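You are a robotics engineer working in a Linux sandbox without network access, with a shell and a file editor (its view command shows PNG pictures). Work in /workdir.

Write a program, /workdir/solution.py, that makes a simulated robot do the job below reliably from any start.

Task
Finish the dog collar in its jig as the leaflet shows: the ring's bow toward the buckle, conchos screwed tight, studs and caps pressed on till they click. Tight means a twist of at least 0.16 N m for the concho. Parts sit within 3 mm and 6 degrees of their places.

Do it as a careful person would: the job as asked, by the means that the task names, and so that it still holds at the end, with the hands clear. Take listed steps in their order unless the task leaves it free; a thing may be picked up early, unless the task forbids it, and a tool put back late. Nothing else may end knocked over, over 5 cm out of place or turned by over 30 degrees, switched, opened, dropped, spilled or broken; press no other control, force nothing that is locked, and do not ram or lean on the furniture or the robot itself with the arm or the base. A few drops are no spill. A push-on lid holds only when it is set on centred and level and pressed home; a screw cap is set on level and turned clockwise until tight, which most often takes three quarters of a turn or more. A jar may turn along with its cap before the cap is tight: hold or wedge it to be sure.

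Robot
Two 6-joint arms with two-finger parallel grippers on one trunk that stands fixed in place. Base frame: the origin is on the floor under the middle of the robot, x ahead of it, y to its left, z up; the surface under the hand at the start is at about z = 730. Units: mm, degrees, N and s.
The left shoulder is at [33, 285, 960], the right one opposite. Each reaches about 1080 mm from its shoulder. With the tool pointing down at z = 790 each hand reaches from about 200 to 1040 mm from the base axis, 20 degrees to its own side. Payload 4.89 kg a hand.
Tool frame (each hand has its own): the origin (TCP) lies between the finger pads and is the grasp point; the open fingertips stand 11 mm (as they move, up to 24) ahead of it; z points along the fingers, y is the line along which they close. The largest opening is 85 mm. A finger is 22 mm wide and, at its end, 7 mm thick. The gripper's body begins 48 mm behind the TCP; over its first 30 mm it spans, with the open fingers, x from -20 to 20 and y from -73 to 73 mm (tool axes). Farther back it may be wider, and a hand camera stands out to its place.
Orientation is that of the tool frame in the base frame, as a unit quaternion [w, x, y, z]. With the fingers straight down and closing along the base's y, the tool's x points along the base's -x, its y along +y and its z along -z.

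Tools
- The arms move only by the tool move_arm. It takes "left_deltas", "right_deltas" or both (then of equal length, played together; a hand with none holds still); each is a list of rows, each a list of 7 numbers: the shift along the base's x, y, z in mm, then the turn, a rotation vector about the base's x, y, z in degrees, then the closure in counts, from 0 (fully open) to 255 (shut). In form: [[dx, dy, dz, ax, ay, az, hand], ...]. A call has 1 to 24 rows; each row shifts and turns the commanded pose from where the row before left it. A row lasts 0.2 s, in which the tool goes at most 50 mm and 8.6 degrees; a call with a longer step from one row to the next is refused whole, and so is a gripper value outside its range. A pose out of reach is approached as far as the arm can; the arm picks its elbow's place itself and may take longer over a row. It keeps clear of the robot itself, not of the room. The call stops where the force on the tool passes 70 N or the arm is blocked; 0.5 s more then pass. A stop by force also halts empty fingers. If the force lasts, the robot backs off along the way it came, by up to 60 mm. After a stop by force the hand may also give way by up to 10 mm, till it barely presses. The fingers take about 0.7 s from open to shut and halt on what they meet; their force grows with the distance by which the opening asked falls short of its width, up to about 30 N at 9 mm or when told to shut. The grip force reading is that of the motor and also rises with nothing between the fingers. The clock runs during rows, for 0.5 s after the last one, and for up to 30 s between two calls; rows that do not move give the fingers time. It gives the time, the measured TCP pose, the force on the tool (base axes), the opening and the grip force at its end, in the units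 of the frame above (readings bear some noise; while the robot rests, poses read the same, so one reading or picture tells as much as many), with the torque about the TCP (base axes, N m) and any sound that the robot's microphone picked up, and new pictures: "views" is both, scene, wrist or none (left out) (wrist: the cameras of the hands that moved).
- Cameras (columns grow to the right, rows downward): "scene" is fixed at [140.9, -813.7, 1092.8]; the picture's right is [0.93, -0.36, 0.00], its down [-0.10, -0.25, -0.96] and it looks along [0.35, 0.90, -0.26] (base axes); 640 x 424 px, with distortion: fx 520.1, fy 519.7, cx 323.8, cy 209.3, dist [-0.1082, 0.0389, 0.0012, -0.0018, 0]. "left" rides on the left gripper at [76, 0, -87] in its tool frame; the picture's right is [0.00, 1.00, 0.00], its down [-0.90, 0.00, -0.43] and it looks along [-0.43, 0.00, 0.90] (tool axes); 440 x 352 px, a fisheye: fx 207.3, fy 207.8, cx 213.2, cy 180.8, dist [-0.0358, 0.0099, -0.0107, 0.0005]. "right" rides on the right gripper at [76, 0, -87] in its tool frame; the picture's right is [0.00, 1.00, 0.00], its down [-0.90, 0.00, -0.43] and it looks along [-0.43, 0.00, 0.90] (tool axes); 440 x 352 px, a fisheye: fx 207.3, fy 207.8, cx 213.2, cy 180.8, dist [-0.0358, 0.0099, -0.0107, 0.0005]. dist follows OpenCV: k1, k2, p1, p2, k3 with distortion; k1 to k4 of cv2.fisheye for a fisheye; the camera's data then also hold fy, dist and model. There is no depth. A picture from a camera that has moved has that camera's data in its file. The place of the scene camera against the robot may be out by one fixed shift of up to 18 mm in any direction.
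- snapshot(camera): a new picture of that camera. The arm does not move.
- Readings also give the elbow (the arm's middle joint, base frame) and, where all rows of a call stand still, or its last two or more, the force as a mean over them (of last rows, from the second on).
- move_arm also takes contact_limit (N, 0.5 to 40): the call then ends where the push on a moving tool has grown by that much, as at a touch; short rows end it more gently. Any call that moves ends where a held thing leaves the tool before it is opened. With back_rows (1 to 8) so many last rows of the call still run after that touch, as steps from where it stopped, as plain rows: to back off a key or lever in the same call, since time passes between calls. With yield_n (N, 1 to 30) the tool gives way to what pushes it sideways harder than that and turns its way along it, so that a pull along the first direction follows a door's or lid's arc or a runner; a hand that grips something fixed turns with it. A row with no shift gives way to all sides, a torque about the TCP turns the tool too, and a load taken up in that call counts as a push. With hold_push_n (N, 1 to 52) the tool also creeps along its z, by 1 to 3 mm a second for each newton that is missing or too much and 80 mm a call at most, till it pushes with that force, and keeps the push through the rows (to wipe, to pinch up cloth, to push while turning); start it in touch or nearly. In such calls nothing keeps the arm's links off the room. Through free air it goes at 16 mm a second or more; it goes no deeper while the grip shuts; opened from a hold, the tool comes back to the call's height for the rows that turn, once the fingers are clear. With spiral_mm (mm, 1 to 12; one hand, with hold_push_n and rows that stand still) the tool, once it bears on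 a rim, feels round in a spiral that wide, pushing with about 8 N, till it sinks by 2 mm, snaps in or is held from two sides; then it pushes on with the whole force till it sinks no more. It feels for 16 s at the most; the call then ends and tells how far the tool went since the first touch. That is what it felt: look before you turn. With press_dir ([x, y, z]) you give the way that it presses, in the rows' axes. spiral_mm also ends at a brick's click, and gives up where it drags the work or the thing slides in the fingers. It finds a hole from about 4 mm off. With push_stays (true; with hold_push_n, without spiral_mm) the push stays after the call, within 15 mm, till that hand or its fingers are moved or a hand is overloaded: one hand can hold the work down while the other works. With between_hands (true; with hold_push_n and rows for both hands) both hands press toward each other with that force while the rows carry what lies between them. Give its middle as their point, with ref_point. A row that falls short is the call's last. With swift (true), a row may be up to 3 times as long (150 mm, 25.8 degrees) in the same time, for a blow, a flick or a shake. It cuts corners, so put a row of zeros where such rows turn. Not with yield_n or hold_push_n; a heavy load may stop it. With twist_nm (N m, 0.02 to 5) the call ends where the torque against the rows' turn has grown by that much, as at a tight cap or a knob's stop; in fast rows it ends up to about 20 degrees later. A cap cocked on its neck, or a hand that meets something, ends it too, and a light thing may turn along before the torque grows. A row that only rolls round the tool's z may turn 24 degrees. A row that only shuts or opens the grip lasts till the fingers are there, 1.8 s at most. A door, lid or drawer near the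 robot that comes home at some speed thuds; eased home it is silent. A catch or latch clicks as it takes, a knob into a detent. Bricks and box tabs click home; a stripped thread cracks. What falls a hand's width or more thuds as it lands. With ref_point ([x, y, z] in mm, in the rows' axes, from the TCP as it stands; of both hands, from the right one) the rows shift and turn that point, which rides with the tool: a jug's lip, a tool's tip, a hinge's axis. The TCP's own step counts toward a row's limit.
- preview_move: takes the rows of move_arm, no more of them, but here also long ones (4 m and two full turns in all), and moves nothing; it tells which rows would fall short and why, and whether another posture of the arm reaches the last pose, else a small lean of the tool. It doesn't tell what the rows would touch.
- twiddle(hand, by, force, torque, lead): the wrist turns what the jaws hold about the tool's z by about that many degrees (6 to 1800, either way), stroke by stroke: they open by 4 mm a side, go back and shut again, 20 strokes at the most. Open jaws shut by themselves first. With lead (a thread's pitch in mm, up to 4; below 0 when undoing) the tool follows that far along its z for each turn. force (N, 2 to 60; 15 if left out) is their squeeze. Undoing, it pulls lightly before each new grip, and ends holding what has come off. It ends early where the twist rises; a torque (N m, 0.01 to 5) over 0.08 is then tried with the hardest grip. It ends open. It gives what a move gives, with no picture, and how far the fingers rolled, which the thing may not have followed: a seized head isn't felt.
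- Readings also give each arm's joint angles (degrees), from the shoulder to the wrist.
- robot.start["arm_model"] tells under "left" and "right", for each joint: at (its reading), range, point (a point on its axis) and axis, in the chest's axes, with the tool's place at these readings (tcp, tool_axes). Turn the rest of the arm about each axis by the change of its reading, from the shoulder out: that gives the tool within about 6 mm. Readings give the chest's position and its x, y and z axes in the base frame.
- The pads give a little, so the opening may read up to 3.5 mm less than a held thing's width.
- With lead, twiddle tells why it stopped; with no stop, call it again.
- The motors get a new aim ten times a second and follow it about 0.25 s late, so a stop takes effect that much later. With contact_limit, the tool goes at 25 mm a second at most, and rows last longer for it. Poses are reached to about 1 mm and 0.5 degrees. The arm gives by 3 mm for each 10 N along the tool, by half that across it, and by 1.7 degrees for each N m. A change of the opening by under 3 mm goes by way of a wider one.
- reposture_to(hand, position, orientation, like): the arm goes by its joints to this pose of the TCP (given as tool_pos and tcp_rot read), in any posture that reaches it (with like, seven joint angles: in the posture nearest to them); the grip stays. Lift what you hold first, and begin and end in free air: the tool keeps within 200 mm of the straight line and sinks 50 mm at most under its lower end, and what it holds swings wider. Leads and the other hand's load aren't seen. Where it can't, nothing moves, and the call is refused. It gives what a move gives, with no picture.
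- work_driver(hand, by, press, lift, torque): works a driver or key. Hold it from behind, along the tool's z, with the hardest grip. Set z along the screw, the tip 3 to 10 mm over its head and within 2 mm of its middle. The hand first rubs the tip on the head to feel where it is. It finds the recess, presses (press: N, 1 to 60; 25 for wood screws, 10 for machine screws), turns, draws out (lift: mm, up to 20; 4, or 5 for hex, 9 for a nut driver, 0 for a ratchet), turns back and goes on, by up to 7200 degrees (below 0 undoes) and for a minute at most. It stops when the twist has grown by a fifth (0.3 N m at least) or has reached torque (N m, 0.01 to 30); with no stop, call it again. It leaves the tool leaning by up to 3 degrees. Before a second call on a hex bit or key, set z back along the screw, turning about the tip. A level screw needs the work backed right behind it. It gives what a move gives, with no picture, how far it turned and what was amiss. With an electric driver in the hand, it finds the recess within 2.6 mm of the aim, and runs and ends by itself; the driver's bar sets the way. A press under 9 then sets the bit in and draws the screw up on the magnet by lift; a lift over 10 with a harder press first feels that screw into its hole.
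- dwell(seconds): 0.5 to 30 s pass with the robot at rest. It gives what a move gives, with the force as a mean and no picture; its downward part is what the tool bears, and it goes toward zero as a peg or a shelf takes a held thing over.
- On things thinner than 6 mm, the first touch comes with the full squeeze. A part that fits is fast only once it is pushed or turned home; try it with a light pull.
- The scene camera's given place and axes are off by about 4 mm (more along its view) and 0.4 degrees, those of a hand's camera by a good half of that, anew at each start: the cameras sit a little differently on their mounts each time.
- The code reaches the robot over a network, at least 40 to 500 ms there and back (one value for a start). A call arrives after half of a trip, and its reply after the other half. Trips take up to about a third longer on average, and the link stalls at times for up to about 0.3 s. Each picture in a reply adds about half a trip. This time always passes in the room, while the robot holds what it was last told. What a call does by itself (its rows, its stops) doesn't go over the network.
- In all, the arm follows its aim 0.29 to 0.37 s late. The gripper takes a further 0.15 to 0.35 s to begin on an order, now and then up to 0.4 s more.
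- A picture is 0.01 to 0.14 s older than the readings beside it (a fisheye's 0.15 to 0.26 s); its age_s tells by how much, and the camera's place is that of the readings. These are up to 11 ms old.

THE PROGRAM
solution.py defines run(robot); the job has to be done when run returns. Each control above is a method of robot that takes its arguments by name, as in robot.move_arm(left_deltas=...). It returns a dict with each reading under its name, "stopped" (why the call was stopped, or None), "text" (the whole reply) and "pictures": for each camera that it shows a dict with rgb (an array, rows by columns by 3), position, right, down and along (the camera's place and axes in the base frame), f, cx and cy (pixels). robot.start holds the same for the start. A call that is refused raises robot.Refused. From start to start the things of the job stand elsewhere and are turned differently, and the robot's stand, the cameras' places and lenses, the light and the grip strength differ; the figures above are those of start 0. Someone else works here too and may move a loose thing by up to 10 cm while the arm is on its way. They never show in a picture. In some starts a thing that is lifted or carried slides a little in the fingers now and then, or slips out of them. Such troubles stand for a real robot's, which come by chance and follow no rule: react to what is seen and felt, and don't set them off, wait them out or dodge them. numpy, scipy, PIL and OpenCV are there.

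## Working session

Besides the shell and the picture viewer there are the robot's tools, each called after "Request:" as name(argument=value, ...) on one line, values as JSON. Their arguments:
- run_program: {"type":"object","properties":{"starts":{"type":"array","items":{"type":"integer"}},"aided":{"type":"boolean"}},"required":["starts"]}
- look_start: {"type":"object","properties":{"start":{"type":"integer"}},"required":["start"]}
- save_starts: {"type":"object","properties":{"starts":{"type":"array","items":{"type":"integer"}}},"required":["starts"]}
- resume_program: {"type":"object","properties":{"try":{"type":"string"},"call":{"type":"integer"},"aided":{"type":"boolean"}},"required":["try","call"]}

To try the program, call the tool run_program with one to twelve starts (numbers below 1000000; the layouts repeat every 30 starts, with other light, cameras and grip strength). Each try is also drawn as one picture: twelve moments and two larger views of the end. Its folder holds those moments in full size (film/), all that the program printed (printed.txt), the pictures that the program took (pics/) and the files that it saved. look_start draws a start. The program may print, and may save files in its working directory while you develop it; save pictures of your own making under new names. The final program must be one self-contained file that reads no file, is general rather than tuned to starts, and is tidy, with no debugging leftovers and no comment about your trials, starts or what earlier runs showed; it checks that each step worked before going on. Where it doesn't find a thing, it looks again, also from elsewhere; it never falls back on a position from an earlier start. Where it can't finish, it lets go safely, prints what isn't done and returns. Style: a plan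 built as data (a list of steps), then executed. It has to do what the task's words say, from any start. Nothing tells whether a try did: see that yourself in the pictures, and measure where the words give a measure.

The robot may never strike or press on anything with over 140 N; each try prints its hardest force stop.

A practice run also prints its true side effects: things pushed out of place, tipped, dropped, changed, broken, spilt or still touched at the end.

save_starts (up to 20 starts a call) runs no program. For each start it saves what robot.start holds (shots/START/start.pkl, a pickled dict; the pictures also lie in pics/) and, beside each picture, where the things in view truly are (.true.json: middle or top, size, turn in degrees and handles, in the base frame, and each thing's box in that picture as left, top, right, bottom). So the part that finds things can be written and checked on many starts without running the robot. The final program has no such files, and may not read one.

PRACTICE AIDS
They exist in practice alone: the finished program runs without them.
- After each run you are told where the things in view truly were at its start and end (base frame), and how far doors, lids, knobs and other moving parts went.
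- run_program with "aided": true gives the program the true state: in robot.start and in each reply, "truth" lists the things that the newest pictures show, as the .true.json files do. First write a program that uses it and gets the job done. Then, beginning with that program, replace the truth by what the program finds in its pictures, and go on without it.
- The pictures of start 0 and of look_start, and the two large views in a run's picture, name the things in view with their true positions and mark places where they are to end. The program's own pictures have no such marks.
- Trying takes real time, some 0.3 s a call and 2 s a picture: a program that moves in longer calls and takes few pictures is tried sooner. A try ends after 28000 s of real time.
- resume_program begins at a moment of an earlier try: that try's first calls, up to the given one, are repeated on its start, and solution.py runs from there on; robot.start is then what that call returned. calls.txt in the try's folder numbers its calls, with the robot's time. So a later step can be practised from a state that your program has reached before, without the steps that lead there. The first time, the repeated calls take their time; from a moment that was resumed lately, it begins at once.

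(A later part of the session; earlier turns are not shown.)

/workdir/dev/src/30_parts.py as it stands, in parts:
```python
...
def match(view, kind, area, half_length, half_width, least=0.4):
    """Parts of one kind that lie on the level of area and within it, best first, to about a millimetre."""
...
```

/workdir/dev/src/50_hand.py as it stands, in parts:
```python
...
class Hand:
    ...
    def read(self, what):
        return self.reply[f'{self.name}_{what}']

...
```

```bash
cd /workdir/runs; cut -c1-250 018_start70/log.txt | sed -n 1,150p
```

```text
1 4.5 r _run_code/set_up/park n19  p[452.4, -479.3, 1100.1] e[0.0, 0.0, -0.0] j6 -28 F[0.8, -0.3, -0.8] T[0.01, 0.04, -0.01] w85.1   
2 5.9 l set_up/overview/look n3  p[587.2, 513.3, 1099.8] e[0.0, 0.0, -0.0] j6 -24 F[0.0, 0.3, 0.5] T[0.02, 0.01, 0.0] w84.9   
3 11.4 l set_up/overview/look n24 {'views': 'wrist'} p[419.8, 0.5, 1050.2] e[0.0, 0.0, -0.0] j6 35 F[-0.04, -0.11, 0.42] T[-0.01, -0.02, -0.02] w84.9   PIC0
  # find_strap <434.18 95.09 761.80 h89.7>
4 15.5 l set_up/calibrate/look n15 {'views': 'wrist'} p[390.1, 243.0, 861.4] e[0.0, 0.0, -0.0] j6 7 F[0.1, -0.16, 0.08] T[0.01, 0.01, -0.03] w84.9   PIC1
5 19.1 l set_up/calibrate/look n14 {'views': 'wrist'} p[390.2, -58.3, 860.3] e[0.0, 0.0, -0.0] j6 42 F[-0.29, -0.18, -0.1] T[0.0, -0.01, 0.02] w84.9   PIC2
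6 23.4 l set_up/calibrate/look n17 {'views': 'wrist'} p[336.1, 121.1, 834.0] e[90.1, 0.1, 0.1] j6 118 F[-0.05, -0.09, 0.35] T[0.02, 0.01, 0.01] w84.9   PIC3
7 27.8 l set_up/calibrate/look n18 {'views': 'wrist'} p[334.5, 32.1, 835.5] e[-90.1, -25.1, -0.1] j6 -45 F[-0.1, -0.05, 0.25] T[0.0, 0.02, -0.01] w84.9   PIC4
8 30.3 l set_up/calibrate/look n8 {'views': 'wrist'} p[335.2, 31.8, 834.2] e[-90.1, 25.2, -0.1] j6 -61 F[-0.21, 0.33, 0.26] T[0.03, -0.01, -0.01] w84.9   PIC5
9 32.7 l set_up/calibrate/look n8 {'views': 'wrist'} p[334.7, 91.6, 814.5] e[-90.0, 0.0, -0.2] j6 -58 F[0.15, 0.02, 0.18] T[-0.03, -0.04, 0.03] w84.9   PIC6
  # calibrate [[-0.00 -1.16 -0.59 -0.09 0.36 -0.18] 744.63 0.14]
  # find_strap <433.00 97.50 761.43 h90.0>
  # parts 25 [concho<271.00 -43.70 752.63 h90.0> 1.00 concho<271.00 26.30 752.63 h90.0> 1.00 stone<340.00 -113.70 752.63 h90.0> 0.99 cone<271.00 167.40 752.63 h90.0> 0.99 concho<270.00 97.40 752.63 h90.0> 0.99 stone<269.00 -113.70 752.63 h90.0> 0.98 
  # STEP ring at +210 mm
10 42.7 l _run_module_as_main/_run_code/set_wrist n18  p[440.7, 400.2, 919.6] e[-90.0, 0.1, -0.1] j6 -108 F[-0.3, -0.1, 0.5] T[-0.01, 0.01, 0.0] w84.9   
11 47.4 l _run_module_as_main/_run_code/set_wrist nreposture_to {'hand': 'left'} p[440.2, 400.1, 920.2] e[-90.2, 0.0, -0.2] j6 72 F[0.6, -0.2, 0.2] T[0.0, 0.02, -0.02] w84.9   
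12 50.4 l locate/look_down_at/look n11 {'views': 'wrist'} p[338.6, 304.2, 814.5] e[-90.1, 0.1, 0.1] j6 86 F[-0.02, -0.52, -0.2] T[-0.01, -0.01, 0.02] w45.1   PIC7
  # pinpoint <340.37 365.59 752.63 h90.0>
13 53.1 l _run_code/pick/look n8 {'views': 'wrist'} p[339.2, 376.8, 814.7] e[-90.1, -0.1, 0.1] j6 70 F[-0.03, 0.24, -0.02] T[0.01, 0.0, -0.03] w45.1   PIC8
  # hover [[0.88 -1.00 -0.00]]
14 55.1 l _run_code/pick/settle n5  p[340.5, 375.2, 791.5] e[-90.1, -0.1, 0.1] j6 71 F[0.3, 1.0, 0.9] T[-0.01, 0.01, -0.01] w45.1   
15 57.2 l _run_module_as_main/_run_code/pick n7 {'contact_limit': 4} p[341.4, 375.2, 774.9] e[-90.1, 0.1, 0.1] j6 71 F[0.1, 0.4, -0.7] T[0.0, 0.03, 0.02] w45.1   
16 58.2 l _run_code/pick/settle n1  p[341.4, 375.2, 774.9] e[-90.1, -0.1, 0.1] j6 71 F[0.17, 0.14, 0.02] T[-0.02, -0.03, -0.04] w45.1   
17 59.3 l _run_code/pick/settle n2  p[339.1, 375.9, 774.9] e[-90.1, -0.1, 0.1] j6 71 F[0.7, 0.0, 0.2] T[0.01, -0.02, 0.0] w45.1   
18 60.4 l _run_code/pick/settle n2  p[340.2, 375.9, 774.7] e[-90.1, 0.1, 0.1] j6 71 F[0.0, -1.1, 0.3] T[0.02, 0.03, 0.0] w45.1   
19 62.3 l _run_module_as_main/_run_code/pick n1  p[340.2, 375.9, 774.8] e[-90.1, 0.1, 0.1] j6 71 F[0.01, 0.1, 0.1] T[0.05, -0.04, -0.01] w33.6   
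  # origin [-10.34 0.22 22.16]
20 66.9 l locate_place/look_down_at/look n19 {'views': 'wrist'} p[432.1, 232.3, 814.2] e[-90.1, -0.1, 0.1] j6 98 F[-0.25, -0.54, -0.36] T[0.01, 0.0, -0.01] w33.6   PIC9
  # fit_strap <434.44 96.78 761.43 h89.8>
21 70.9 l _run_code/set_on/settle n12  p[435.8, 317.4, 793.6] e[-90.1, 0.1, 0.1] j6 85 F[-0.1, 0.0, 0.2] T[0.0, 0.0, -0.01] w33.6   
22 72.0 l _run_code/set_on/settle n2  p[435.8, 317.4, 793.7] e[-90.1, 0.1, 0.1] j6 85 F[-0.1, 0.2, -0.3] T[-0.02, -0.01, -0.02] w33.6   
23 73.1 l _run_code/set_on/settle n2  p[435.8, 317.4, 793.7] e[-90.1, 0.1, 0.1] j6 85 F[0.1, -0.1, 0.9] T[-0.01, -0.01, -0.01] w33.6   
24 74.3 l _run_code/set_on/settle n2  p[435.8, 317.4, 793.7] e[-90.1, 0.1, 0.1] j6 85 F[0.8, 0.2, 0.5] T[-0.01, 0.0, 0.02] w33.6   
25 75.4 l _run_code/set_on/settle n2  p[434.9, 316.3, 792.7] e[-90.1, 0.1, 0.1] j6 85 F[0.7, 0.5, -0.1] T[0.0, 0.04, 0.01] w33.6   
26 77.8 l _run_code/set_on/lower n8 {'contact_limit': 5} p[434.5, 316.4, 784.5] e[-90.1, 0.1, 0.1] j6 85 F[0.4, -0.1, -0.9] T[0.02, 0.01, 0.02] w33.6   
  # lowered [0 0] 0.90 [-0.69 0.71]
27 79.1 l _run_module_as_main/_run_code/release n1  p[434.5, 316.4, 784.5] e[-90.1, 0.1, 0.1] j6 85 F[0.0, 0.18, -0.32] T[0.02, -0.01, -0.05] w43.4   
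28 82.2 l check/look_down_at/look n12 {'views': 'wrist'} p[434.9, 245.1, 813.8] e[-90.1, -0.1, 0.1] j6 96 F[0.11, -0.37, -0.08] T[0.05, 0.04, -0.01] w43.4   PIC10
  # pinpoint <434.40 306.01 761.43 h88.8>
  # check 0.96 [-0.77 0.77 -1.04]
  # STEP keeper at +210 mm
29 85.5 l locate/look_down_at/look n11 {'views': 'wrist'} p[270.3, 297.2, 815.1] e[-90.1, 0.1, 0.1] j6 87 F[0.11, -0.33, 0.05] T[-0.02, 0.0, 0.0] w30.3   PIC11
  # pinpoint <270.27 376.70 752.63 h90.4>
30 88.0 l _run_code/pick/look n8 {'views': 'wrist'} p[270.7, 375.7, 814.5] e[-89.6, -0.1, 0.1] j6 64 F[-0.24, 0.19, -0.04] T[0.01, 0.01, -0.01] w30.3   PIC12
  # hover [[0.90 1.00 0.00]]
31 89.8 l _run_code/pick/settle n4  p[270.2, 376.5, 795.9] e[-89.6, -0.1, 0.1] j6 64 F[0.7, 0.0, 0.1] T[0.05, -0.02, 0.0] w30.3   
32 91.9 l _run_module_as_main/_run_code/pick n7 {'contact_limit': 4} p[270.8, 377.0, 778.8] e[-89.6, -0.1, 0.1] j6 64 F[0.1, -0.3, 0.0] T[0.0, 0.01, 0.0] w30.3   
33 93.0 l _run_code/pick/settle n1  p[270.8, 377.0, 778.9] e[-89.6, -0.1, 0.1] j6 64 F[-0.18, -0.05, 0.11] T[0.03, -0.02, -0.03] w30.3   
34 94.4 l _run_module_as_main/_run_code/pick n1  p[270.8, 377.0, 779.0] e[-89.6, 0.0, 0.2] j6 64 F[-0.02, -0.01, 0.31] T[0.0, 0.0, -0.03] w20.3   
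  # origin [-0.37 -0.53 26.37]
35 99.1 l locate_place/look_down_at/look n20 {'views': 'wrist'} p[433.8, 232.0, 814.3] e[-90.2, 0.1, 0.2] j6 98 F[0.03, -0.18, -0.04] T[0.0, 0.02, 0.0] w20.3   PIC13
  # fit_strap <435.28 96.72 761.43 h90.0>
36 102.6 l _run_code/set_on/settle n10  p[434.9, 306.8, 798.7] e[-90.2, 0.1, 0.2] j6 87 F[0.5, -0.5, 0.2] T[0.02, 0.02, 0.02] w20.3   
37 105.1 l _run_code/set_on/lower n10 {'contact_limit': 5} p[435.2, 306.5, 789.9] e[-90.2, 0.1, 0.2] j6 87 F[-0.4, 0.0, 1.2] T[-0.01, -0.01, -0.02] w20.3 stopped in row 9 (left hand): the force on the tool changed by as much as was asked; the command
  # lowered [0 0] 2.10 [-0.48 0.11]
38 106.4 l _run_module_as_main/_run_code/release n1  p[435.2, 306.5, 789.9] e[-90.2, 0.1, 0.2] j6 87 F[-0.05, 0.42, -0.1] T[-0.02, 0.0, 0.01] w28.3   
39 109.6 l check/look_down_at/look n12 {'views': 'wrist'} p[435.1, 232.0, 815.0] e[-89.6, -0.1, -0.2] j6 98 F[0.1, -0.04, 0.11] T[0.02, -0.03, -0.04] w28.3   PIC14
  # pinpoint <435.43 306.74 761.43 h89.5>
  # check 0.76 [0.02 -0.15 -0.48]
  # STEP rivet cap at +225.5 mm
40 112.3 l locate/look_down_at/look n9 {'views': 'wrist'} p[338.8, 230.0, 816.2] e[-89.5, -0.1, -0.2] j6 101 F[-0.11, 0.16, 0.04] T[-0.02, -0.01, -0.03] w22.2   PIC15
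  # pinpoint <340.60 306.97 752.63 h90.0>
41 115.0 l _run_code/pick/look n9 {'views': 'wrist'} p[339.6, 310.0, 815.1] e[-89.6, -0.1, -0.2] j6 85 F[0.27, -0.01, -0.11] T[-0.01, -0.04, 0.0] w22.2   PIC16
  # hover [[0.92 1.00 -0.00]]
42 116.9 l _run_code/pick/settle n5  p[341.5, 310.6, 794.5] e[-89.6, -0.1, -0.2] j6 85 F[0.1, 0.6, 0.4] T[-0.02, 0.04, -0.01] w22.2   
43 118.0 l _run_code/pick/settle n2  p[340.2, 310.3, 794.6] e[-89.6, -0.1, -0.2] j6 85 F[0.9, 0.4, 0.5] T[0.02, -0.02, 0.02] w22.2   
44 120.2 l _run_module_as_main/_run_code/pick n7 {'contact_limit': 4} p[340.6, 311.9, 778.8] e[-89.6, -0.1, -0.2] j6 85 F[-0.6, -0.1, -0.5] T[0.02, -0.01, -0.02] w22.2   
45 121.1 l _run_code/pick/settle n1  p[340.6, 311.9, 778.8] e[-89.6, -0.1, -0.2] j6 85 F[-0.09, -0.06, -0.19] T[0.02, 0.0, 0.0] w22.2   
46 122.3 l _run_code/pick/settle n2  p[340.0, 310.3, 778.4] e[-89.6, -0.1, -0.2] j6 85 F[0.2, -0.8, 0.2] T[-0.02, 0.0, 0.0] w22.2   
47 123.8 l _run_module_as_main/_run_code/pick n1  p[340.0, 310.4, 778.4] e[-89.6, -0.1, -0.2] j6 85 F[0.21, -0.02, -0.2] T[0.01, 0.03, 0.03] w11.1   
  # origin [-3.33 0.54 25.79]
48 128.1 l locate_place/look_down_at/look n18 {'views': 'wrist'} p[434.5, 246.4, 815.4] e[-89.6, -0.1, -0.2] j6 96 F[0.3, 0.08, -0.22] T[0.0, 0.01, 0.0] w11.1   PIC17
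  # fit_strap <435.22 96.48 761.43 h90.0>
49 131.6 l _run_code/set_on/settle n10  p[434.4, 325.0, 797.2] e[-89.5, 0.0, -0.0] j6 84 F[0.2, -0.3, 0.3] T[0.0, 0.01, 0.0] w11.1   
50 132.8 l _run_code/set_on/settle n2  p[435.3, 325.3, 797.3] e[-89.5, 0.0, -0.0] j6 84 F[0.6, 0.4, -0.6] T[-0.02, 0.02, -0.05] w11.1   
51 135.2 l _run_code/set_on/lower n9 {'contact_limit': 5} p[434.8, 325.6, 791.2] e[-89.5, -0.2, 0.0] j6 84 F[0.1, 0.3, 0.5] T[0.0, 0.0, 0.03] w11.1 stopped in row 9 (left hand): the force on the tool changed by as much as was asked; the commanded p {
  # lowered [0 0] 3.98 [0.29 0.31]
52 137.0 l _run_code/press/lower n9 {'contact_limit': 10} p[435.1, 325.6, 789.9] e[-89.5, -0.2, 0.0] j6 84 F[0.0, 0.1, 0.7] T[-0.01, -0.03, 0.01] w11.1 stopped in row 5 (left hand): the force on the tool changed by as much as was asked; the commanded
53 139.8 l _run_module_as_main/_run_code/release n1  p[435.1, 325.6, 789.9] e[-89.5, -0.1, 0.1] j6 84 F[0.09, -0.04, -0.1] T[0.01, -0.02, -0.03] w20.8   
54 143.1 l check/look_down_at/look n13 {'views': 'wrist'} p[434.0, 244.3, 813.9] e[-90.2, -0.0, 0.2] j6 96 F[-0.41, -0.18, -0.22] T[0.03, 0.02, -0.02] w20.8   PIC18
  # pinpoint <435.60 322.40 764.03 h90.0>
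  # check 0.96 [0.42 -0.38 0.00]
  # STEP rivet cap at +194.5 mm
55 146.3 l locate/look_down_at/look n11 {'views': 'wrist'} p[268.4, 231.3, 815.7] e[-90.2, 0.2, 0.0] j6 104 F[0.01, 0.01, 0.02] T[-0.01, 0.01, 0.0] w22.9   PIC19
  # pinpoint <270.55 307.03 752.63 h90.0>
56 148.8 l _run_code/pick/look n8 {'views': 'wrist'} p[270.6, 302.7, 815.6] e[-90.2, 0.2, 0.1] j6 85 F[0.19, 0.26, -0.03] T[-0.01, -0.01, 0.03] w22.9   PIC20
  # hover [[0.93 0.00 1.00]]
57 150.6 l _run_code/pick/settle n5  p[270.5, 303.5, 795.1] e[-90.2, 0.2, 0.0] j6 85 F[0.0, 0.0, -0.1] T[0.02, 0.01, 0.01] w22.9   
58 152.7 l _run_module_as_main/_run_code/pick n7 {'contact_limit': 4} p[270.2, 303.1, 778.0] e[-90.2, 0.2, 0.0] j6 85 F[0.1, -0.2, -0.3] T[0.0, 0.03, 0.0] w22.9   
59 153.7 l _run_code/pick/settle n1  p[270.2, 303.1, 778.1] e[-90.2, 0.2, 0.0] j6 85 F[0.07, 0.09, 0.22] T[0.03, 0.01, -0.03] w22.9   
60 155.0 l _run_module_as_main/_run_code/pick n1  p[270.2, 303.1, 778.1] e[-90.2, 0.2, 0.0] j6 85 F[-0.16, 0.28, 0.19] T[0.04, -0.03, -0.04] w11.3   
  # origin [3.93 0.41 25.47]
61 159.8 l locate_place/look_down_at/look n20 {'views': 'wrist'} p[435.9, 215.1, 813.9] e[-90.2, 0.2, 0.0] j6 100 F[0.23, 0.04, 0.48] T[0.01, 0.01, 0.01] w11.3   PIC21
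  # fit_strap <436.04 96.62 761.43 h90.2>
62 163.4 l _run_code/set_on/settle n10  p[436.5, 287.1, 796.9] e[-90.2, 0.2, 0.1] j6 90 F[0.1, 0.8, 0.1] T[-0.01, 0.01, 0.03] w11.3   
63 164.5 l _run_code/set_on/settle n2  p[435.5, 286.9, 796.9] e[-90.2, 0.2, 0.1] j6 90 F[-0.2, -0.1, -0.4] T[-0.02, -0.01, 0.03] w11.3   
64 167.1 l _run_code/set_on/lower n9 {'contact_limit': 5} p[434.5, 288.2, 790.5] e[-90.2, 0.2, 0.1] j6 90 F[0.9, -0.3, 0.8] T[-0.02, 0.01, 0.02] w11.3 stopped in row 9 (left hand): the force on the tool changed by as much as was asked; the commanded 
  # lowered [0 0] 3.61 [1.05 0.95]
65 169.0 l _run_code/press/lower n9 {'contact_limit': 10} p[434.6, 288.0, 789.5] e[-90.2, 0.2, 0.0] j6 90 F[-0.2, 0.2, 1.2] T[-0.01, 0.01, 0.03] w11.3 stopped in row 6 (left hand): the force on the tool changed by as much as was asked; the commanded 
66 170.3 l _run_module_as_main/_run_code/release n1  p[433.8, 288.0, 789.4] e[-90.2, 0.2, 0.0] j6 90 F[0.82, 0.15, -0.03] T[-0.02, -0.01, -0.03] w20.4   
67 173.5 l check/look_down_at/look n12 {'views': 'wrist'} p[435.3, 214.6, 814.3] e[-89.5, -0.4, -0.1] j6 101 F[0.07, -0.26, -0.09] T[-0.01, -0.01, -0.02] w20.4   PIC22
  # pinpoint <435.24 291.71 764.03 h90.2>
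  # check 0.92 [0.58 0.12 0.00]
  # STEP rosette at +100 mm
68 176.8 l locate/look_down_at/look n12 {'views': 'wrist'} p[342.0, 21.9, 814.3] e[-89.6, -0.4, -0.1] j6 129 F[0.31, 0.16, 0.09] T[0.01, 0.03, 0.0] w43.5   PIC23
  # pinpoint <340.15 96.86 752.63 h90.0>
69 179.3 l _run_code/pick/look n8 {'views': 'wrist'} p[340.5, 96.3, 813.4] e[-89.5, -0.4, -0.1] j6 121 F[-0.15, 0.01, -0.08] T[0.01, -0.01, -0.02] w43.5   PIC24
  # hover [[0.91 0.00 -0.00]]
70 181.1 l _run_code/pick/settle n5  p[340.3, 98.4, 788.8] e[-89.5, -0.4, -0.1] j6 121 F[-0.2, 0.1, -0.2] T[0.0, -0.01, 0.0] w43.5   
71 182.3 l _run_code/pick/settle n2  p[339.3, 97.1, 788.7] e[-89.6, -0.4, -0.1] j6 121 F[-0.5, -1.0, 0.5] T[0.0, 0.0, 0.02] w43.5   
72 184.4 l _run_module_as_main/_run_code/pick n7 {'contact_limit': 4} p[339.5, 96.1, 773.5] e[-89.6, -0.4, -0.1] j6 122 F[0.5, -0.1, -0.3] T[-0.03, -0.04, -0.01] w43.5   
73 185.4 l _run_code/pick/settle n1  p[339.5, 96.1, 773.5] e[-89.6, -0.4, -0.1] j6 122 F[0.15, -0.3, -0.44] T[-0.01, 0.02, 0.01] w43.5   
74 186.5 l _run_code/pick/settle n2  p[340.0, 97.2, 773.7] e[-89.5, -0.4, -0.1] j6 121 F[0.3, -0.3, 0.0] T[0.01, 0.0, -0.01] w43.5   
75 188.4 l _run_module_as_main/_run_code/pick n1  p[340.0, 97.2, 773.8] e[-89.5, -0.4, -0.1] j6 121 F[-0.01, -0.02, 0.3] T[-0.03, -0.02, 0.0] w33.2   
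  # origin [-0.31 -0.00 21.17]
76 192.6 l locate_place/look_down_at/look n17 {'views': 'wrist'} p[434.7, 122.0, 813.0] e[-89.6, -0.4, -0.1] j6 113 F[0.1, 0.19, -0.07] T[0.0, -0.01, 0.03] w33.2   PIC25
  # fit_strap <434.87 96.93 761.43 h90.0>
77 196.5 l _run_code/set_on/settle n11  p[434.5, 196.3, 793.0] e[-90.0, -0.3, 0.2] j6 103 F[-0.4, 0.4, 0.3] T[0.02, -0.02, 0.03] w33.2   
78 197.6 l _run_code/set_on/settle n2  p[434.3, 196.9, 792.9] e[-90.0, -0.3, 0.2] j6 103 F[0.7, 0.3, 0.1] T[-0.01, -0.01, -0.02] w33.2   
79 200.0 l _run_code/set_on/lower n8 {'contact_limit': 5} p[435.1, 197.9, 786.0] e[-90.0, -0.3, 0.2] j6 103 F[0.5, 0.1, -0.5] T[-0.02, 0.01, -0.02] w33.2   
  # lowered [0 0] 3.40 [0.72 -0.35]
80 201.7 l _run_module_as_main/_run_code/release n1  p[435.1, 197.9, 786.0] e[-90.0, -0.3, 0.2] j6 103 F[-0.01, -0.12, -0.25] T[-0.03, -0.01, -0.04] w42.0   
81 204.9 l check/look_down_at/look n12 {'views': 'wrist'} p[435.1, 121.4, 814.1] e[-90.0, -0.3, 0.2] j6 112 F[-0.29, 0.15, 0.08] T[0.02, 0.01, -0.03] w42.0   PIC26
  # pinpoint <434.88 197.51 761.43 h90.0>
  # check 0.78 [0.58 -0.01 0.00]
  # STEP rosette at +0 mm
82 208.2 l locate/look_down_at/look n12 {'views': 'wrist'} p[340.0, -51.1, 813.0] e[-90.0, -0.3, 0.2] j6 135 F[0.1, 0.05, 0.23] T[-0.01, 0.01, 0.02] w44.0   PIC27
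  # pinpoint <340.21 26.93 752.63 h90.0>
83 210.7 l _run_code/pick/look n8 {'views': 'wrist'} p[340.0, 28.1, 812.9] e[-90.0, -0.3, 0.2] j6 128 F[0.09, 0.02, -0.17] T[0.0, 0.01, 0.01] w44.0   PIC28
  # hover [[0.93 0.00 -0.00]]
84 212.5 l _run_code/pick/settle n5  p[340.5, 27.4, 790.7] e[-90.0, -0.3, 0.2] j6 128 F[0.0, 0.0, 0.0] T[0.01, 0.03, -0.04] w44.0   
85 214.7 l _run_module_as_main/_run_code/pick n7 {'contact_limit': 4} p[339.9, 27.0, 774.3] e[-90.0, -0.3, 0.2] j6 129 F[-0.5, -0.2, -0.2] T[0.03, 0.02, 0.0] w44.0   
86 215.6 l _run_code/pick/settle n1  p[339.9, 27.0, 774.3] e[-90.0, -0.3, 0.2] j6 129 F[-0.04, -0.03, 0.03] T[-0.01, -0.02, -0.01] w44.0   
87 217.5 l _run_module_as_main/_run_code/pick n1  p[339.9, 27.0, 774.3] e[-90.0, -0.3, 0.2] j6 129 F[0.0, -0.15, 0.01] T[-0.01, -0.01, 0.01] w33.3   
  # origin [-0.13 0.19 21.67]
88 221.5 l locate_place/look_down_at/look n16 {'views': 'wrist'} p[435.2, 21.1, 813.7] e[-90.0, -0.3, 0.2] j6 123 F[0.1, 0.04, 0.13] T[0.04, 0.0, -0.01] w33.3   PIC29
  # fit_strap <435.14 97.13 761.43 h90.0>
89 225.3 l _run_code/set_on/settle n11  p[434.6, 96.9, 794.4] e[-90.0, -0.3, 0.2] j6 115 F[0.1, -0.6, 0.7] T[-0.01, 0.0, -0.02] w33.3   
90 227.8 l _run_code/set_on/lower n9 {'contact_limit': 5} p[435.2, 97.2, 784.8] e[-90.0, -0.2, 0.2] j6 115 F[-0.9, 0.8, 1.2] T[-0.05, 0.01, 0.0] w33.3   
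  # lowered [0 0] 1.70 [0.03 -0.15]
91 229.2 l _run_module_as_main/_run_code/release n1  p[435.4, 97.2, 784.5] e[-90.0, -0.2, 0.2] j6 115 F[0.3, 0.11, 0.71] T[0.01, 0.06, 0.02] w41.2   
92 232.3 l check/look_down_at/look n12 {'views': 'wrist'} p[434.5, 21.2, 815.3] e[-90.0, -0.2, 0.2] j6 123 F[0.18, -0.25, 0.15] T[-0.01, -0.01, 0.0] w41.2   PIC30
  # pinpoint <435.06 96.76 761.43 h90.0>
  # check 0.75 [-0.37 0.08 0.00]
  # STEP rosette at -100 mm
93 237.4 l _run_module_as_main/_run_code/set_wrist n21  p[439.7, 400.7, 920.6] e[-90.0, -0.2, 0.2] j6 72 F[0.4, 0.4, 0.4] T[0.03, 0.0, 0.03] w41.2   
94 242.1 l _run_module_as_main/_run_code/set_wrist nreposture_to {'hand': 'left'} p[440.3, 400.0, 920.0] e[-89.9, -0.0, -0.2] j6 -108 F[-0.4, -0.3, -0.2] T[-0.01, -0.01, -0.01] w41.2   
95 247.7 l locate/look_down_at/look n24 {'views': 'wrist'} p[341.0, -119.7, 815.3] e[-89.8, 0.1, 0.1] j6 -40 F[0.06, -0.21, 0.06] T[-0.02, -0.01, 0.0] w42.8   PIC31
  # pinpoint <340.32 -43.37 752.63 h90.0>
96 250.1 l _run_code/pick/look n8 {'views': 'wrist'} p[339.5, -44.5, 814.5] e[-89.8, 0.1, 0.1] j6 -45 F[0.05, -0.13, 0.07] T[0.0, -0.03, -0.02] w42.8   PIC32
```

View /workdir/runs/018_start70/film.png

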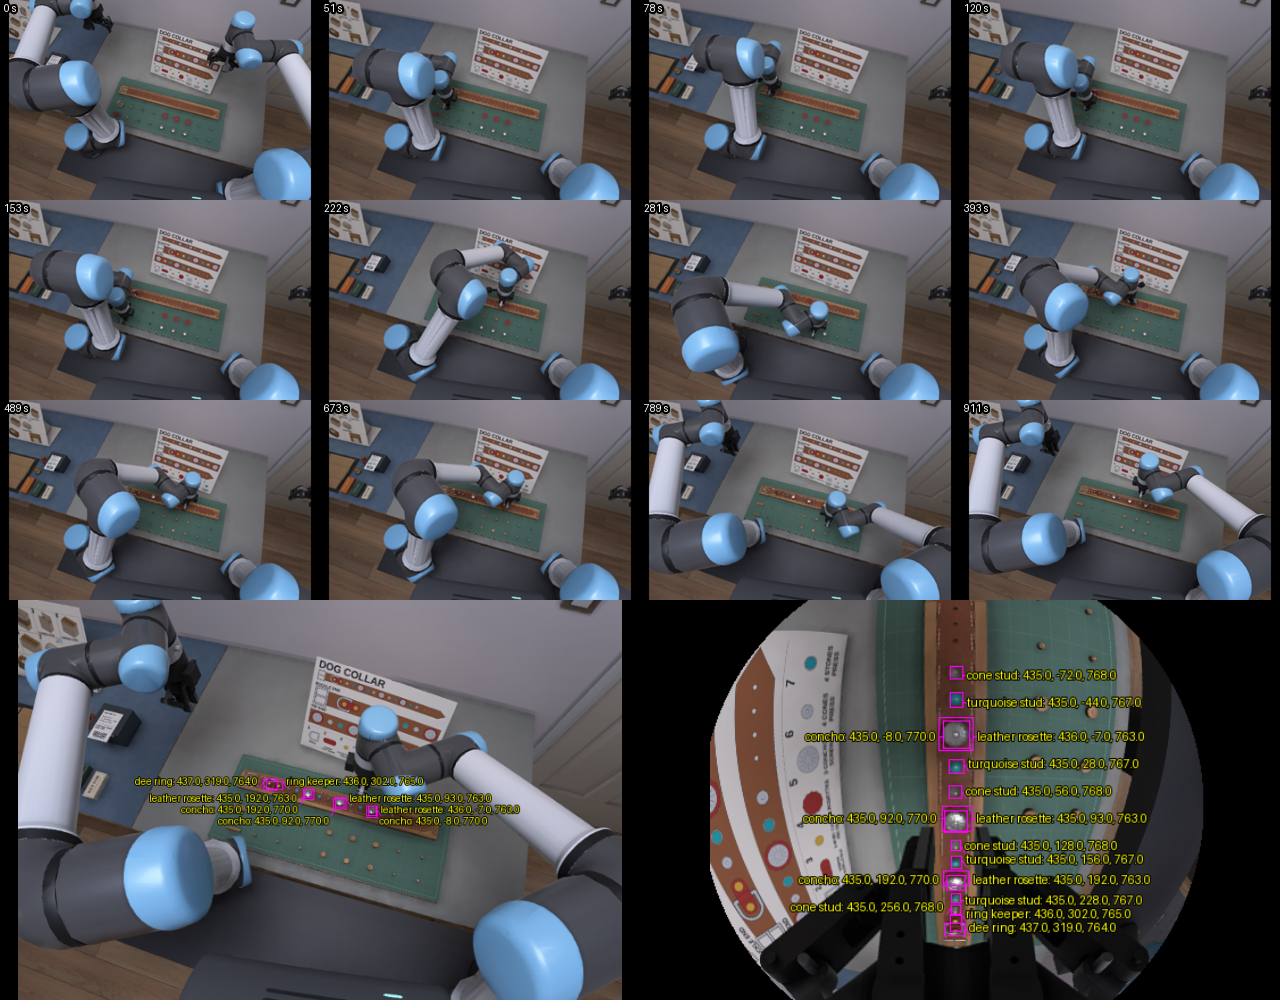

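```bash
cd /workdir; cat > dev/lg.py <<'E'
import sys,re
# lg.py run first last [regex]
L=open('/workdir/runs/%s/log.txt'%sys.argv[1]).read().split('\n')
a,b=int(sys.argv[2]),int(sys.argv[3]); n=0
for l in L:
    m=re.match(r'(\d+) ',l)
    if m: n=int(m.group(1))
    if not a<=n<=b: continue
    if len(sys.argv)>4 and not re.search(sys.argv[4],l): continue
    l=re.sub(r"_run_module_as_main/|_run_code/|look_down_at/|\{'views': 'wrist'\} |'stops so far': '[^']*'|[,']",'',l)
    l=re.sub(r'stopped in row (\d+) \(\w+ hand\): (.{0,28})[^{]*',r'STOP\1 \2 ',l).replace('the force on the tool change','F').replace('contact_limit: ','cl')
    l=re.sub(r' T\[(\S+) (\S+) (\S+)\]',lambda m:m.group(0) if max(abs(float(x)) for x in m.groups())>.065 else '',l)
    l=re.sub(r' F\[(\S+) (\S+) (\S+)\]',lambda m:m.group(0) if max(abs(float(x)) for x in m.groups())>1.25 else '',l)
    print(re.sub(r' +',' ',l)[:220])
E
python3 dev/lg.py 018_start69 40 130
```

```text
40 99.8 l check/look n12 p[485.4 30.3 813.9] e[-90.2 -0.2 -0.1] j6 -61 w28.3 PIC16
 # pinpoint None
 # check 0.85 None
 # STEP rivet cap at +225.5 mm
41 102.5 l locate/look n9 p[389.9 28.2 812.1] e[-90.2 -0.3 -0.2] j6 -55 w22.4 PIC17
 # pinpoint <391.48 106.31 752.62 h90.0>
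42 103.8 l locate/look n3 p[389.9 29.7 813.3] e[-90.2 -0.2 -0.1] j6 -56 w22.4 PIC18
 # pinpoint <391.33 106.37 752.62 h90.0>
43 106.4 l pick/look n9 p[392.3 109.5 813.9] e[-90.2 -0.2 -0.1] j6 -64 w22.4 PIC19
 # hover [[0.93 1.00 0.00]]
44 108.0 l pick/settle n4 p[392.5 109.5 795.7] e[-90.2 -0.2 -0.1] j6 -64 w22.4 
45 109.0 l pick/settle n2 p[391.8 110.3 797.0] e[-90.2 -0.2 -0.1] j6 -64 T[-0.02 -0.01 -0.07] w22.4 
46 111.1 l pick n7 {cl4} p[390.7 110.6 778.9] e[-90.2 -0.2 -0.1] j6 -64 F[0.2 -0.6 1.4] w22.4 
47 111.9 l pick/settle n1 p[390.7 110.6 779.0] e[-90.2 -0.2 -0.1] j6 -64 w22.4 
48 113.0 l pick/settle n2 p[391.5 110.0 778.0] e[-90.2 -0.2 -0.1] j6 -64 w22.4 
49 114.2 l pick n1 p[390.6 110.1 777.8] e[-90.2 -0.2 -0.1] j6 -64 F[-1.88 -0.18 0.35] w11.6 
 # origin [-3.70 0.63 25.19]
50 118.5 l locate_place/look n18 p[486.0 46.2 815.5] e[-90.2 -0.3 -0.2] j6 -62 w11.6 PIC20
 # fit_strap <486.39 -102.95 761.42 h90.0>
51 122.0 l set_on/settle n11 p[485.5 125.1 797.8] e[-90.2 -0.3 -0.2] j6 -70 w11.6 
52 123.0 l set_on/settle n2 p[486.3 127.5 797.8] e[-90.2 -0.3 -0.2] j6 -71 w11.6 
53 124.1 l set_on/settle n2 p[486.5 126.1 797.6] e[-90.2 -0.3 -0.2] j6 -71 w11.6 
54 126.0 l set_on/lower n10 {cl5} p[487.9 126.2 793.1] e[-90.2 -0.3 -0.2] j6 -71 F[0.2 0.2 1.3] w11.6 STOP7 F {STOP7 "the force on the tool chang 
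 # lowered [0 0] 6.50 [-0.12 -1.64]
55 127.7 l set_on/settle n5 p[486.3 127.0 796.4] e[-90.2 0.1 0.2] j6 -71 w11.6 
56 128.8 l set_on/settle n2 p[486.9 126.5 796.4] e[-90.2 0.1 0.2] j6 -70 w11.6 
57 130.9 l set_on/lower n9 {cl5} p[485.4 126.5 790.6] e[-90.2 0.1 0.2] j6 -70 w11.6 STOP8 F {STOP8 "the force on the tool chang 
 # lowered [0 0] 3.98 [0.36 1.04]
58 132.7 l press/lower n9 {cl10} p[485.6 126.5 790.6] e[-89.6 0.1 0.1] j6 -70 F[-0.2 0.1 2.3] w11.6 STOP6 F {STOP6 "the force on the tool chang 
59 134.2 l press/lower n9 {cl8} p[485.5 126.5 790.6] e[-89.7 0.1 0.1] j6 -70 F[-0.7 -0.1 2.1] w11.6 STOP5 F {STOP5 "the force on the tool chang 
 # TROUBLE the rivet cap at +225.5 mm did not click
60 135.4 l release n1 p[485.6 126.2 789.8] e[-89.7 0.0 0.2] j6 -70 F[-0.15 0.26 2.27] w20.6 {heard: snap} 
61 136.9 l _run_code n4 p[485.1 126.3 813.4] e[-89.7 0.0 -0.0] j6 -70 w20.6 
62 141.1 l survey/look n18 p[441.5 46.5 859.5] e[-0.2 -0.2 0.3] j6 30 w20.6 PIC21
63 144.7 l survey/look n14 p[439.8 -253.6 858.8] e[-0.3 -0.2 -0.0] j6 50 w20.6 PIC22
 # parts 19 [concho<321.00 -174.46 752.62 h90.0> 0.99 concho<321.00 -243.46 752.62 h90.0> 0.99 concho<321.00 -103.46 752.62 h90.0> 0.99 stone<391.00 -385.46 752.62 h90.0> 0.98 stone<320.00 -314.46 752.62 h90.0> 0.98 ston
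 # STEP rivet cap at +225.5 mm
64 151.3 l locate/look n19 p[320.7 29.8 814.2] e[-90.0 0.1 -0.2] j6 -50 w23.0 PIC23
 # pinpoint <321.20 106.19 752.62 h90.0>
65 153.9 l pick/look n9 p[322.0 110.8 813.9] e[-90.0 0.1 -0.2] j6 -60 w23.0 PIC24
 # hover [[0.95 1.00 0.00]]
66 155.4 l pick/settle n4 p[322.8 110.5 794.2] e[-90.0 0.1 -0.2] j6 -60 w23.0 
67 156.5 l pick/settle n2 p[321.3 110.4 794.3] e[-90.0 0.1 -0.2] j6 -60 w23.0 
68 158.5 l pick n7 {cl4} p[320.9 109.4 779.2] e[-90.0 0.1 -0.2] j6 -60 w23.0 
69 159.4 l pick/settle n1 p[320.9 109.4 779.3] e[-90.0 0.1 -0.2] j6 -60 w23.0 
70 160.6 l pick n1 p[320.7 109.4 779.3] e[-90.0 0.1 -0.2] j6 -60 w11.7 
 # origin [-3.10 0.54 26.70]
71 164.9 l locate_place/look n18 p[486.2 46.9 814.2] e[-90.0 0.1 -0.2] j6 -63 w11.7 PIC25
 # fit_strap <485.35 -96.77 761.42 h89.8>
72 167.0 l locate_place/look n4 p[485.1 53.5 815.7] e[-90.0 0.1 -0.2] j6 -63 w11.7 PIC26
 # fit_strap <486.32 -97.27 761.42 h90.0>
73 170.3 l set_on/settle n10 p[487.1 132.1 799.7] e[-90.0 0.0 -0.3] j6 -71 F[-1.0 0.5 5.9] w11.7 
74 171.3 l set_on/settle n2 p[487.1 132.0 799.8] e[-90.0 0.0 -0.2] j6 -71 F[-0.2 1.3 4.7] w11.7 
75 172.4 l set_on/settle n2 p[486.5 131.5 799.4] e[-90.0 -0.2 -0.2] j6 -71 F[1.7 1.3 4.7] w11.7 
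76 173.7 l set_on/lower n10 {cl5} p[486.7 131.3 799.2] e[-90.0 -0.1 -0.2] j6 -71 w11.7 STOP4 F {STOP4 "the force on the tool chang 
 # lowered [0 0] 11.10 [-0.14 -0.42]
77 174.9 l set_on/settle n3 p[485.9 130.6 799.5] e[-90.0 -0.1 -0.2] j6 -71 F[-1.1 1.2 5.2] w11.7 
78 176.0 l set_on/settle n2 p[486.2 130.9 799.4] e[-90.0 -0.2 -0.3] j6 -71 F[-1.1 -1.0 2.9] w11.7 
79 177.4 l set_on/lower n10 {cl5} p[486.3 131.4 798.9] e[-90.2 -0.1 -0.4] j6 -71 w11.3 STOP4 F {STOP4 "the force on the tool chang 
 # lowered [0 0] 10.81 [-0.12 -0.01]
80 178.7 l set_on/settle n3 p[485.4 133.4 798.9] e[-90.0 -0.1 0.2] j6 -71 w11.3 
81 179.7 l set_on/settle n2 p[485.9 133.0 798.7] e[-90.2 -0.0 0.3] j6 -71 F[-2.4 1.1 3.1] w11.3 
82 181.1 l set_on/lower n9 {cl5} p[485.9 133.0 798.4] e[-90.2 -0.1 0.2] j6 -71 F[0.9 1.4 -0.3] w11.3 STOP4 F {STOP4 "the force on the tool chang 
 # lowered [1.40 0.00] 10.27 [1.79 0.39]
83 182.3 l set_on/settle n3 p[484.8 131.4 799.4] e[-90.0 -0.1 0.2] j6 -71 w11.3 
84 183.8 l set_on/lower n10 {cl5} p[485.2 132.0 798.5] e[-90.0 -0.1 0.2] j6 -71 w11.3 STOP4 F {STOP4 "the force on the tool chang 
 # lowered [0.70 1.21] 10.37 [0.79 1.08]
85 185.0 l set_on/settle n3 p[485.2 129.6 798.6] e[-90.0 0.2 -0.1] j6 -71 F[0.1 2.0 3.8] w11.3 
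86 186.1 l set_on/settle n2 p[485.2 129.6 798.6] e[-90.0 0.2 -0.2] j6 -71 F[-0.6 0.5 3.4] w11.3 
87 187.1 l set_on/settle n2 p[484.8 130.0 798.5] e[-90.0 0.1 -0.2] j6 -71 F[1.7 -1.1 2.4] w11.3 
88 188.2 l set_on/settle n2 p[484.7 131.3 798.3] e[-90.0 0.2 -0.2] j6 -71 F[0.3 -1.3 3.2] T[-0.09 0.01 0.02] w11.3 
89 189.2 l set_on/settle n2 p[484.7 131.4 798.3] e[-90.0 0.2 -0.2] j6 -71 F[0.8 -1.3 2.1] w11.3 
90 190.6 l set_on/lower n9 {cl5} p[484.6 131.6 798.0] e[-90.0 0.2 -0.1] j6 -71 w11.3 STOP4 F {STOP4 "the force on the tool chang 
 # lowered [-0.70 1.21] 9.89 [0.24 1.83]
91 192.3 l set_on/settle n5 p[486.2 130.3 798.3] e[-90.1 0.3 0.0] j6 -71 F[-2.4 2.21 3.74] w11.3 
92 193.8 l set_on/lower n9 {cl5} p[486.2 130.3 798.3] e[-90.0 0.2 -0.1] j6 -71 w11.3 STOP5 F {STOP5 "the force on the tool chang 
 # lowered [-1.40 0.00] 10.19 [-1.06 0.23]
93 195.0 l set_on/settle n3 p[488.8 130.3 798.0] e[-90.0 -0.1 0.2] j6 -71 w11.3 
94 196.2 l set_on/settle n2 p[488.2 129.5 798.4] e[-90.0 -0.1 0.2] j6 -71 w11.3 
95 197.2 l set_on/settle n2 p[487.4 130.3 798.3] e[-90.0 -0.1 0.2] j6 -71 w11.3 
96 198.4 l set_on/lower n9 {cl5} p[487.5 130.3 798.1] e[-90.0 -0.1 0.2] j6 -71 F[0.0 0.7 2.0] w11.3 STOP3 F {STOP3 "the force on the tool chang 
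 # lowered [-0.70 -1.21] 9.97 [-0.91 -1.22]
97 199.8 l set_on/settle n4 p[488.0 132.4 798.1] e[-90.0 -0.1 0.2] j6 -71 w11.3 
98 200.9 l set_on/settle n2 p[486.5 132.2 798.4] e[-90.0 -0.1 0.2] j6 -71 w11.3 
99 202.0 l set_on/settle n2 p[487.2 131.4 799.1] e[-90.0 -0.1 0.2] j6 -71 w11.3 
100 203.5 l set_on/lower n10 {cl5} p[487.3 131.4 797.6] e[-90.0 -0.1 0.2] j6 -71 F[1.3 -1.2 0.1] w11.3 STOP5 F {STOP5 "the force on the tool chang 
 # lowered [0.70 -1.21] 9.47 [0.19 -1.02]
101 205.2 l set_on/settle n5 p[487.0 134.4 798.0] e[-90.0 -0.2 -0.4] j6 -72 w11.3 
102 206.3 l set_on/settle n2 p[485.6 134.4 797.9] e[-90.0 -0.2 -0.4] j6 -72 w11.3 
103 207.3 l set_on/settle n2 p[487.1 134.3 798.0] e[-90.0 -0.1 -0.4] j6 -72 w11.3 
104 208.4 l set_on/settle n2 p[485.7 134.3 798.0] e[-90.0 -0.2 -0.4] j6 -72 w11.3 
105 209.6 l set_on/lower n9 {cl5} p[485.6 134.3 797.1] e[-90.0 -0.2 -0.4] j6 -72 w11.3 STOP3 F {STOP3 "the force on the tool chang 
 # lowered [2.80 0.00] 9.01 [2.78 0.60]
106 211.1 l set_on/settle n4 p[485.1 133.4 799.3] e[-90.0 0.2 -0.1] j6 -71 w11.3 
107 212.7 l set_on/lower n10 {cl5} p[485.0 133.8 797.3] e[-90.0 0.2 -0.1] j6 -71 w11.3 STOP5 F {STOP5 "the force on the tool chang 
 # lowered [2.42 1.40] 9.19 [2.44 1.43]
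108 214.1 l set_on/settle n4 p[483.6 133.7 798.6] e[-90.0 -0.2 0.3] j6 -71 w11.3 
109 215.2 l set_on/settle n2 p[483.6 132.1 798.4] e[-90.0 -0.2 0.3] j6 -71 w11.3 
110 216.6 l set_on/lower n9 {cl5} p[483.9 132.5 797.6] e[-90.0 -0.2 0.3] j6 -71 w11.3 STOP4 F {STOP4 "the force on the tool chang 
 # lowered [1.40 2.42] 9.47 [1.32 2.34]
111 218.0 l set_on/settle n4 p[483.2 131.7 797.8] e[-90.0 0.2 -0.1] j6 -71 w11.3 
112 219.3 l set_on/lower n9 {cl5} p[483.5 131.6 797.8] e[-90.0 0.2 -0.1] j6 -71 w11.3 STOP3 F {STOP3 "the force on the tool chang 
 # lowered [0.00 2.80] 9.69 [0.24 2.93]
113 220.7 l set_on/settle n4 p[484.1 129.7 798.4] e[-90.2 0.2 -0.1] j6 -71 w11.3 
114 222.1 l set_on/lower n9 {cl5} p[484.2 129.7 798.4] e[-90.0 0.2 -0.1] j6 -71 w11.3 STOP4 F {STOP4 "the force on the tool chang 
 # lowered [-1.40 2.42] 10.29 [-1.66 2.23]
115 223.3 l set_on/settle n3 p[485.6 128.7 798.5] e[-90.1 -0.5 -0.0] j6 -71 F[-1.6 2.3 2.3] w11.3 
116 224.4 l set_on/settle n2 p[484.3 128.7 798.4] e[-90.0 -0.5 -0.0] j6 -71 F[0.5 -0.4 1.4] w11.3 
117 225.7 l set_on/lower n9 {cl5} p[484.4 128.7 798.4] e[-90.0 -0.5 -0.0] j6 -71 w11.3 STOP4 F {STOP4 "the force on the tool chang 
 # lowered [-2.42 1.40] 10.29 [-2.63 1.69]
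118 227.0 l set_on/settle n3 p[486.4 128.0 798.6] e[-90.0 0.2 -0.1] j6 -71 w11.3 
119 228.1 l set_on/lower n9 {cl5} p[486.5 128.1 798.5] e[-90.0 0.2 -0.1] j6 -71 w11.3 STOP3 F {STOP3 "the force on the tool chang 
 # lowered [-2.80 0.00] 10.39 [-3.26 -0.07]
120 229.4 l set_on/settle n3 p[487.0 129.0 798.5] e[-90.2 -0.1 0.2] j6 -71 w11.3 
121 230.4 l set_on/settle n2 p[487.7 129.7 798.4] e[-90.0 -0.1 0.2] j6 -71 w11.3 
122 231.5 l set_on/settle n2 p[486.9 128.9 798.3] e[-90.2 -0.1 0.2] j6 -71 w11.3 
123 232.6 l set_on/settle n2 p[487.7 128.3 798.6] e[-90.0 -0.1 0.2] j6 -71 w11.3 
124 233.9 l set_on/lower n9 {cl5} p[489.4 128.4 798.5] e[-90.0 -0.1 0.2] j6 -71 w11.3 STOP4 F {STOP4 "the force on the tool chang 
 # lowered [-2.42 -1.40] 10.37 [-2.81 -3.12]
125 235.2 l set_on/settle n3 p[488.0 129.9 798.3] e[-90.0 -0.2 -0.5] j6 -71 F[0.9 -0.7 2.4] w11.3 
126 236.2 l set_on/settle n2 p[487.2 130.4 798.1] e[-90.0 -0.2 -0.4] j6 -71 w11.3 
127 237.3 l set_on/settle n2 p[488.7 129.1 798.5] e[-90.1 -0.2 -0.4] j6 -71 w11.3 
128 238.4 l set_on/settle n2 p[489.5 129.9 798.4] e[-90.0 -0.2 -0.4] j6 -71 w11.3 
129 239.4 l set_on/settle n2 p[488.7 130.5 798.5] e[-90.0 -0.2 -0.4] j6 -71 w11.3 
130 240.7 l set_on/lower n9 {cl5} p[488.8 131.5 798.0] e[-90.0 -0.2 -0.4] j6 -71 w11.3 STOP3 F {STOP3 "the force on the tool chang 
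 # lowered [-1.40 -2.42] 9.91 [-0.02 -2.60]
```

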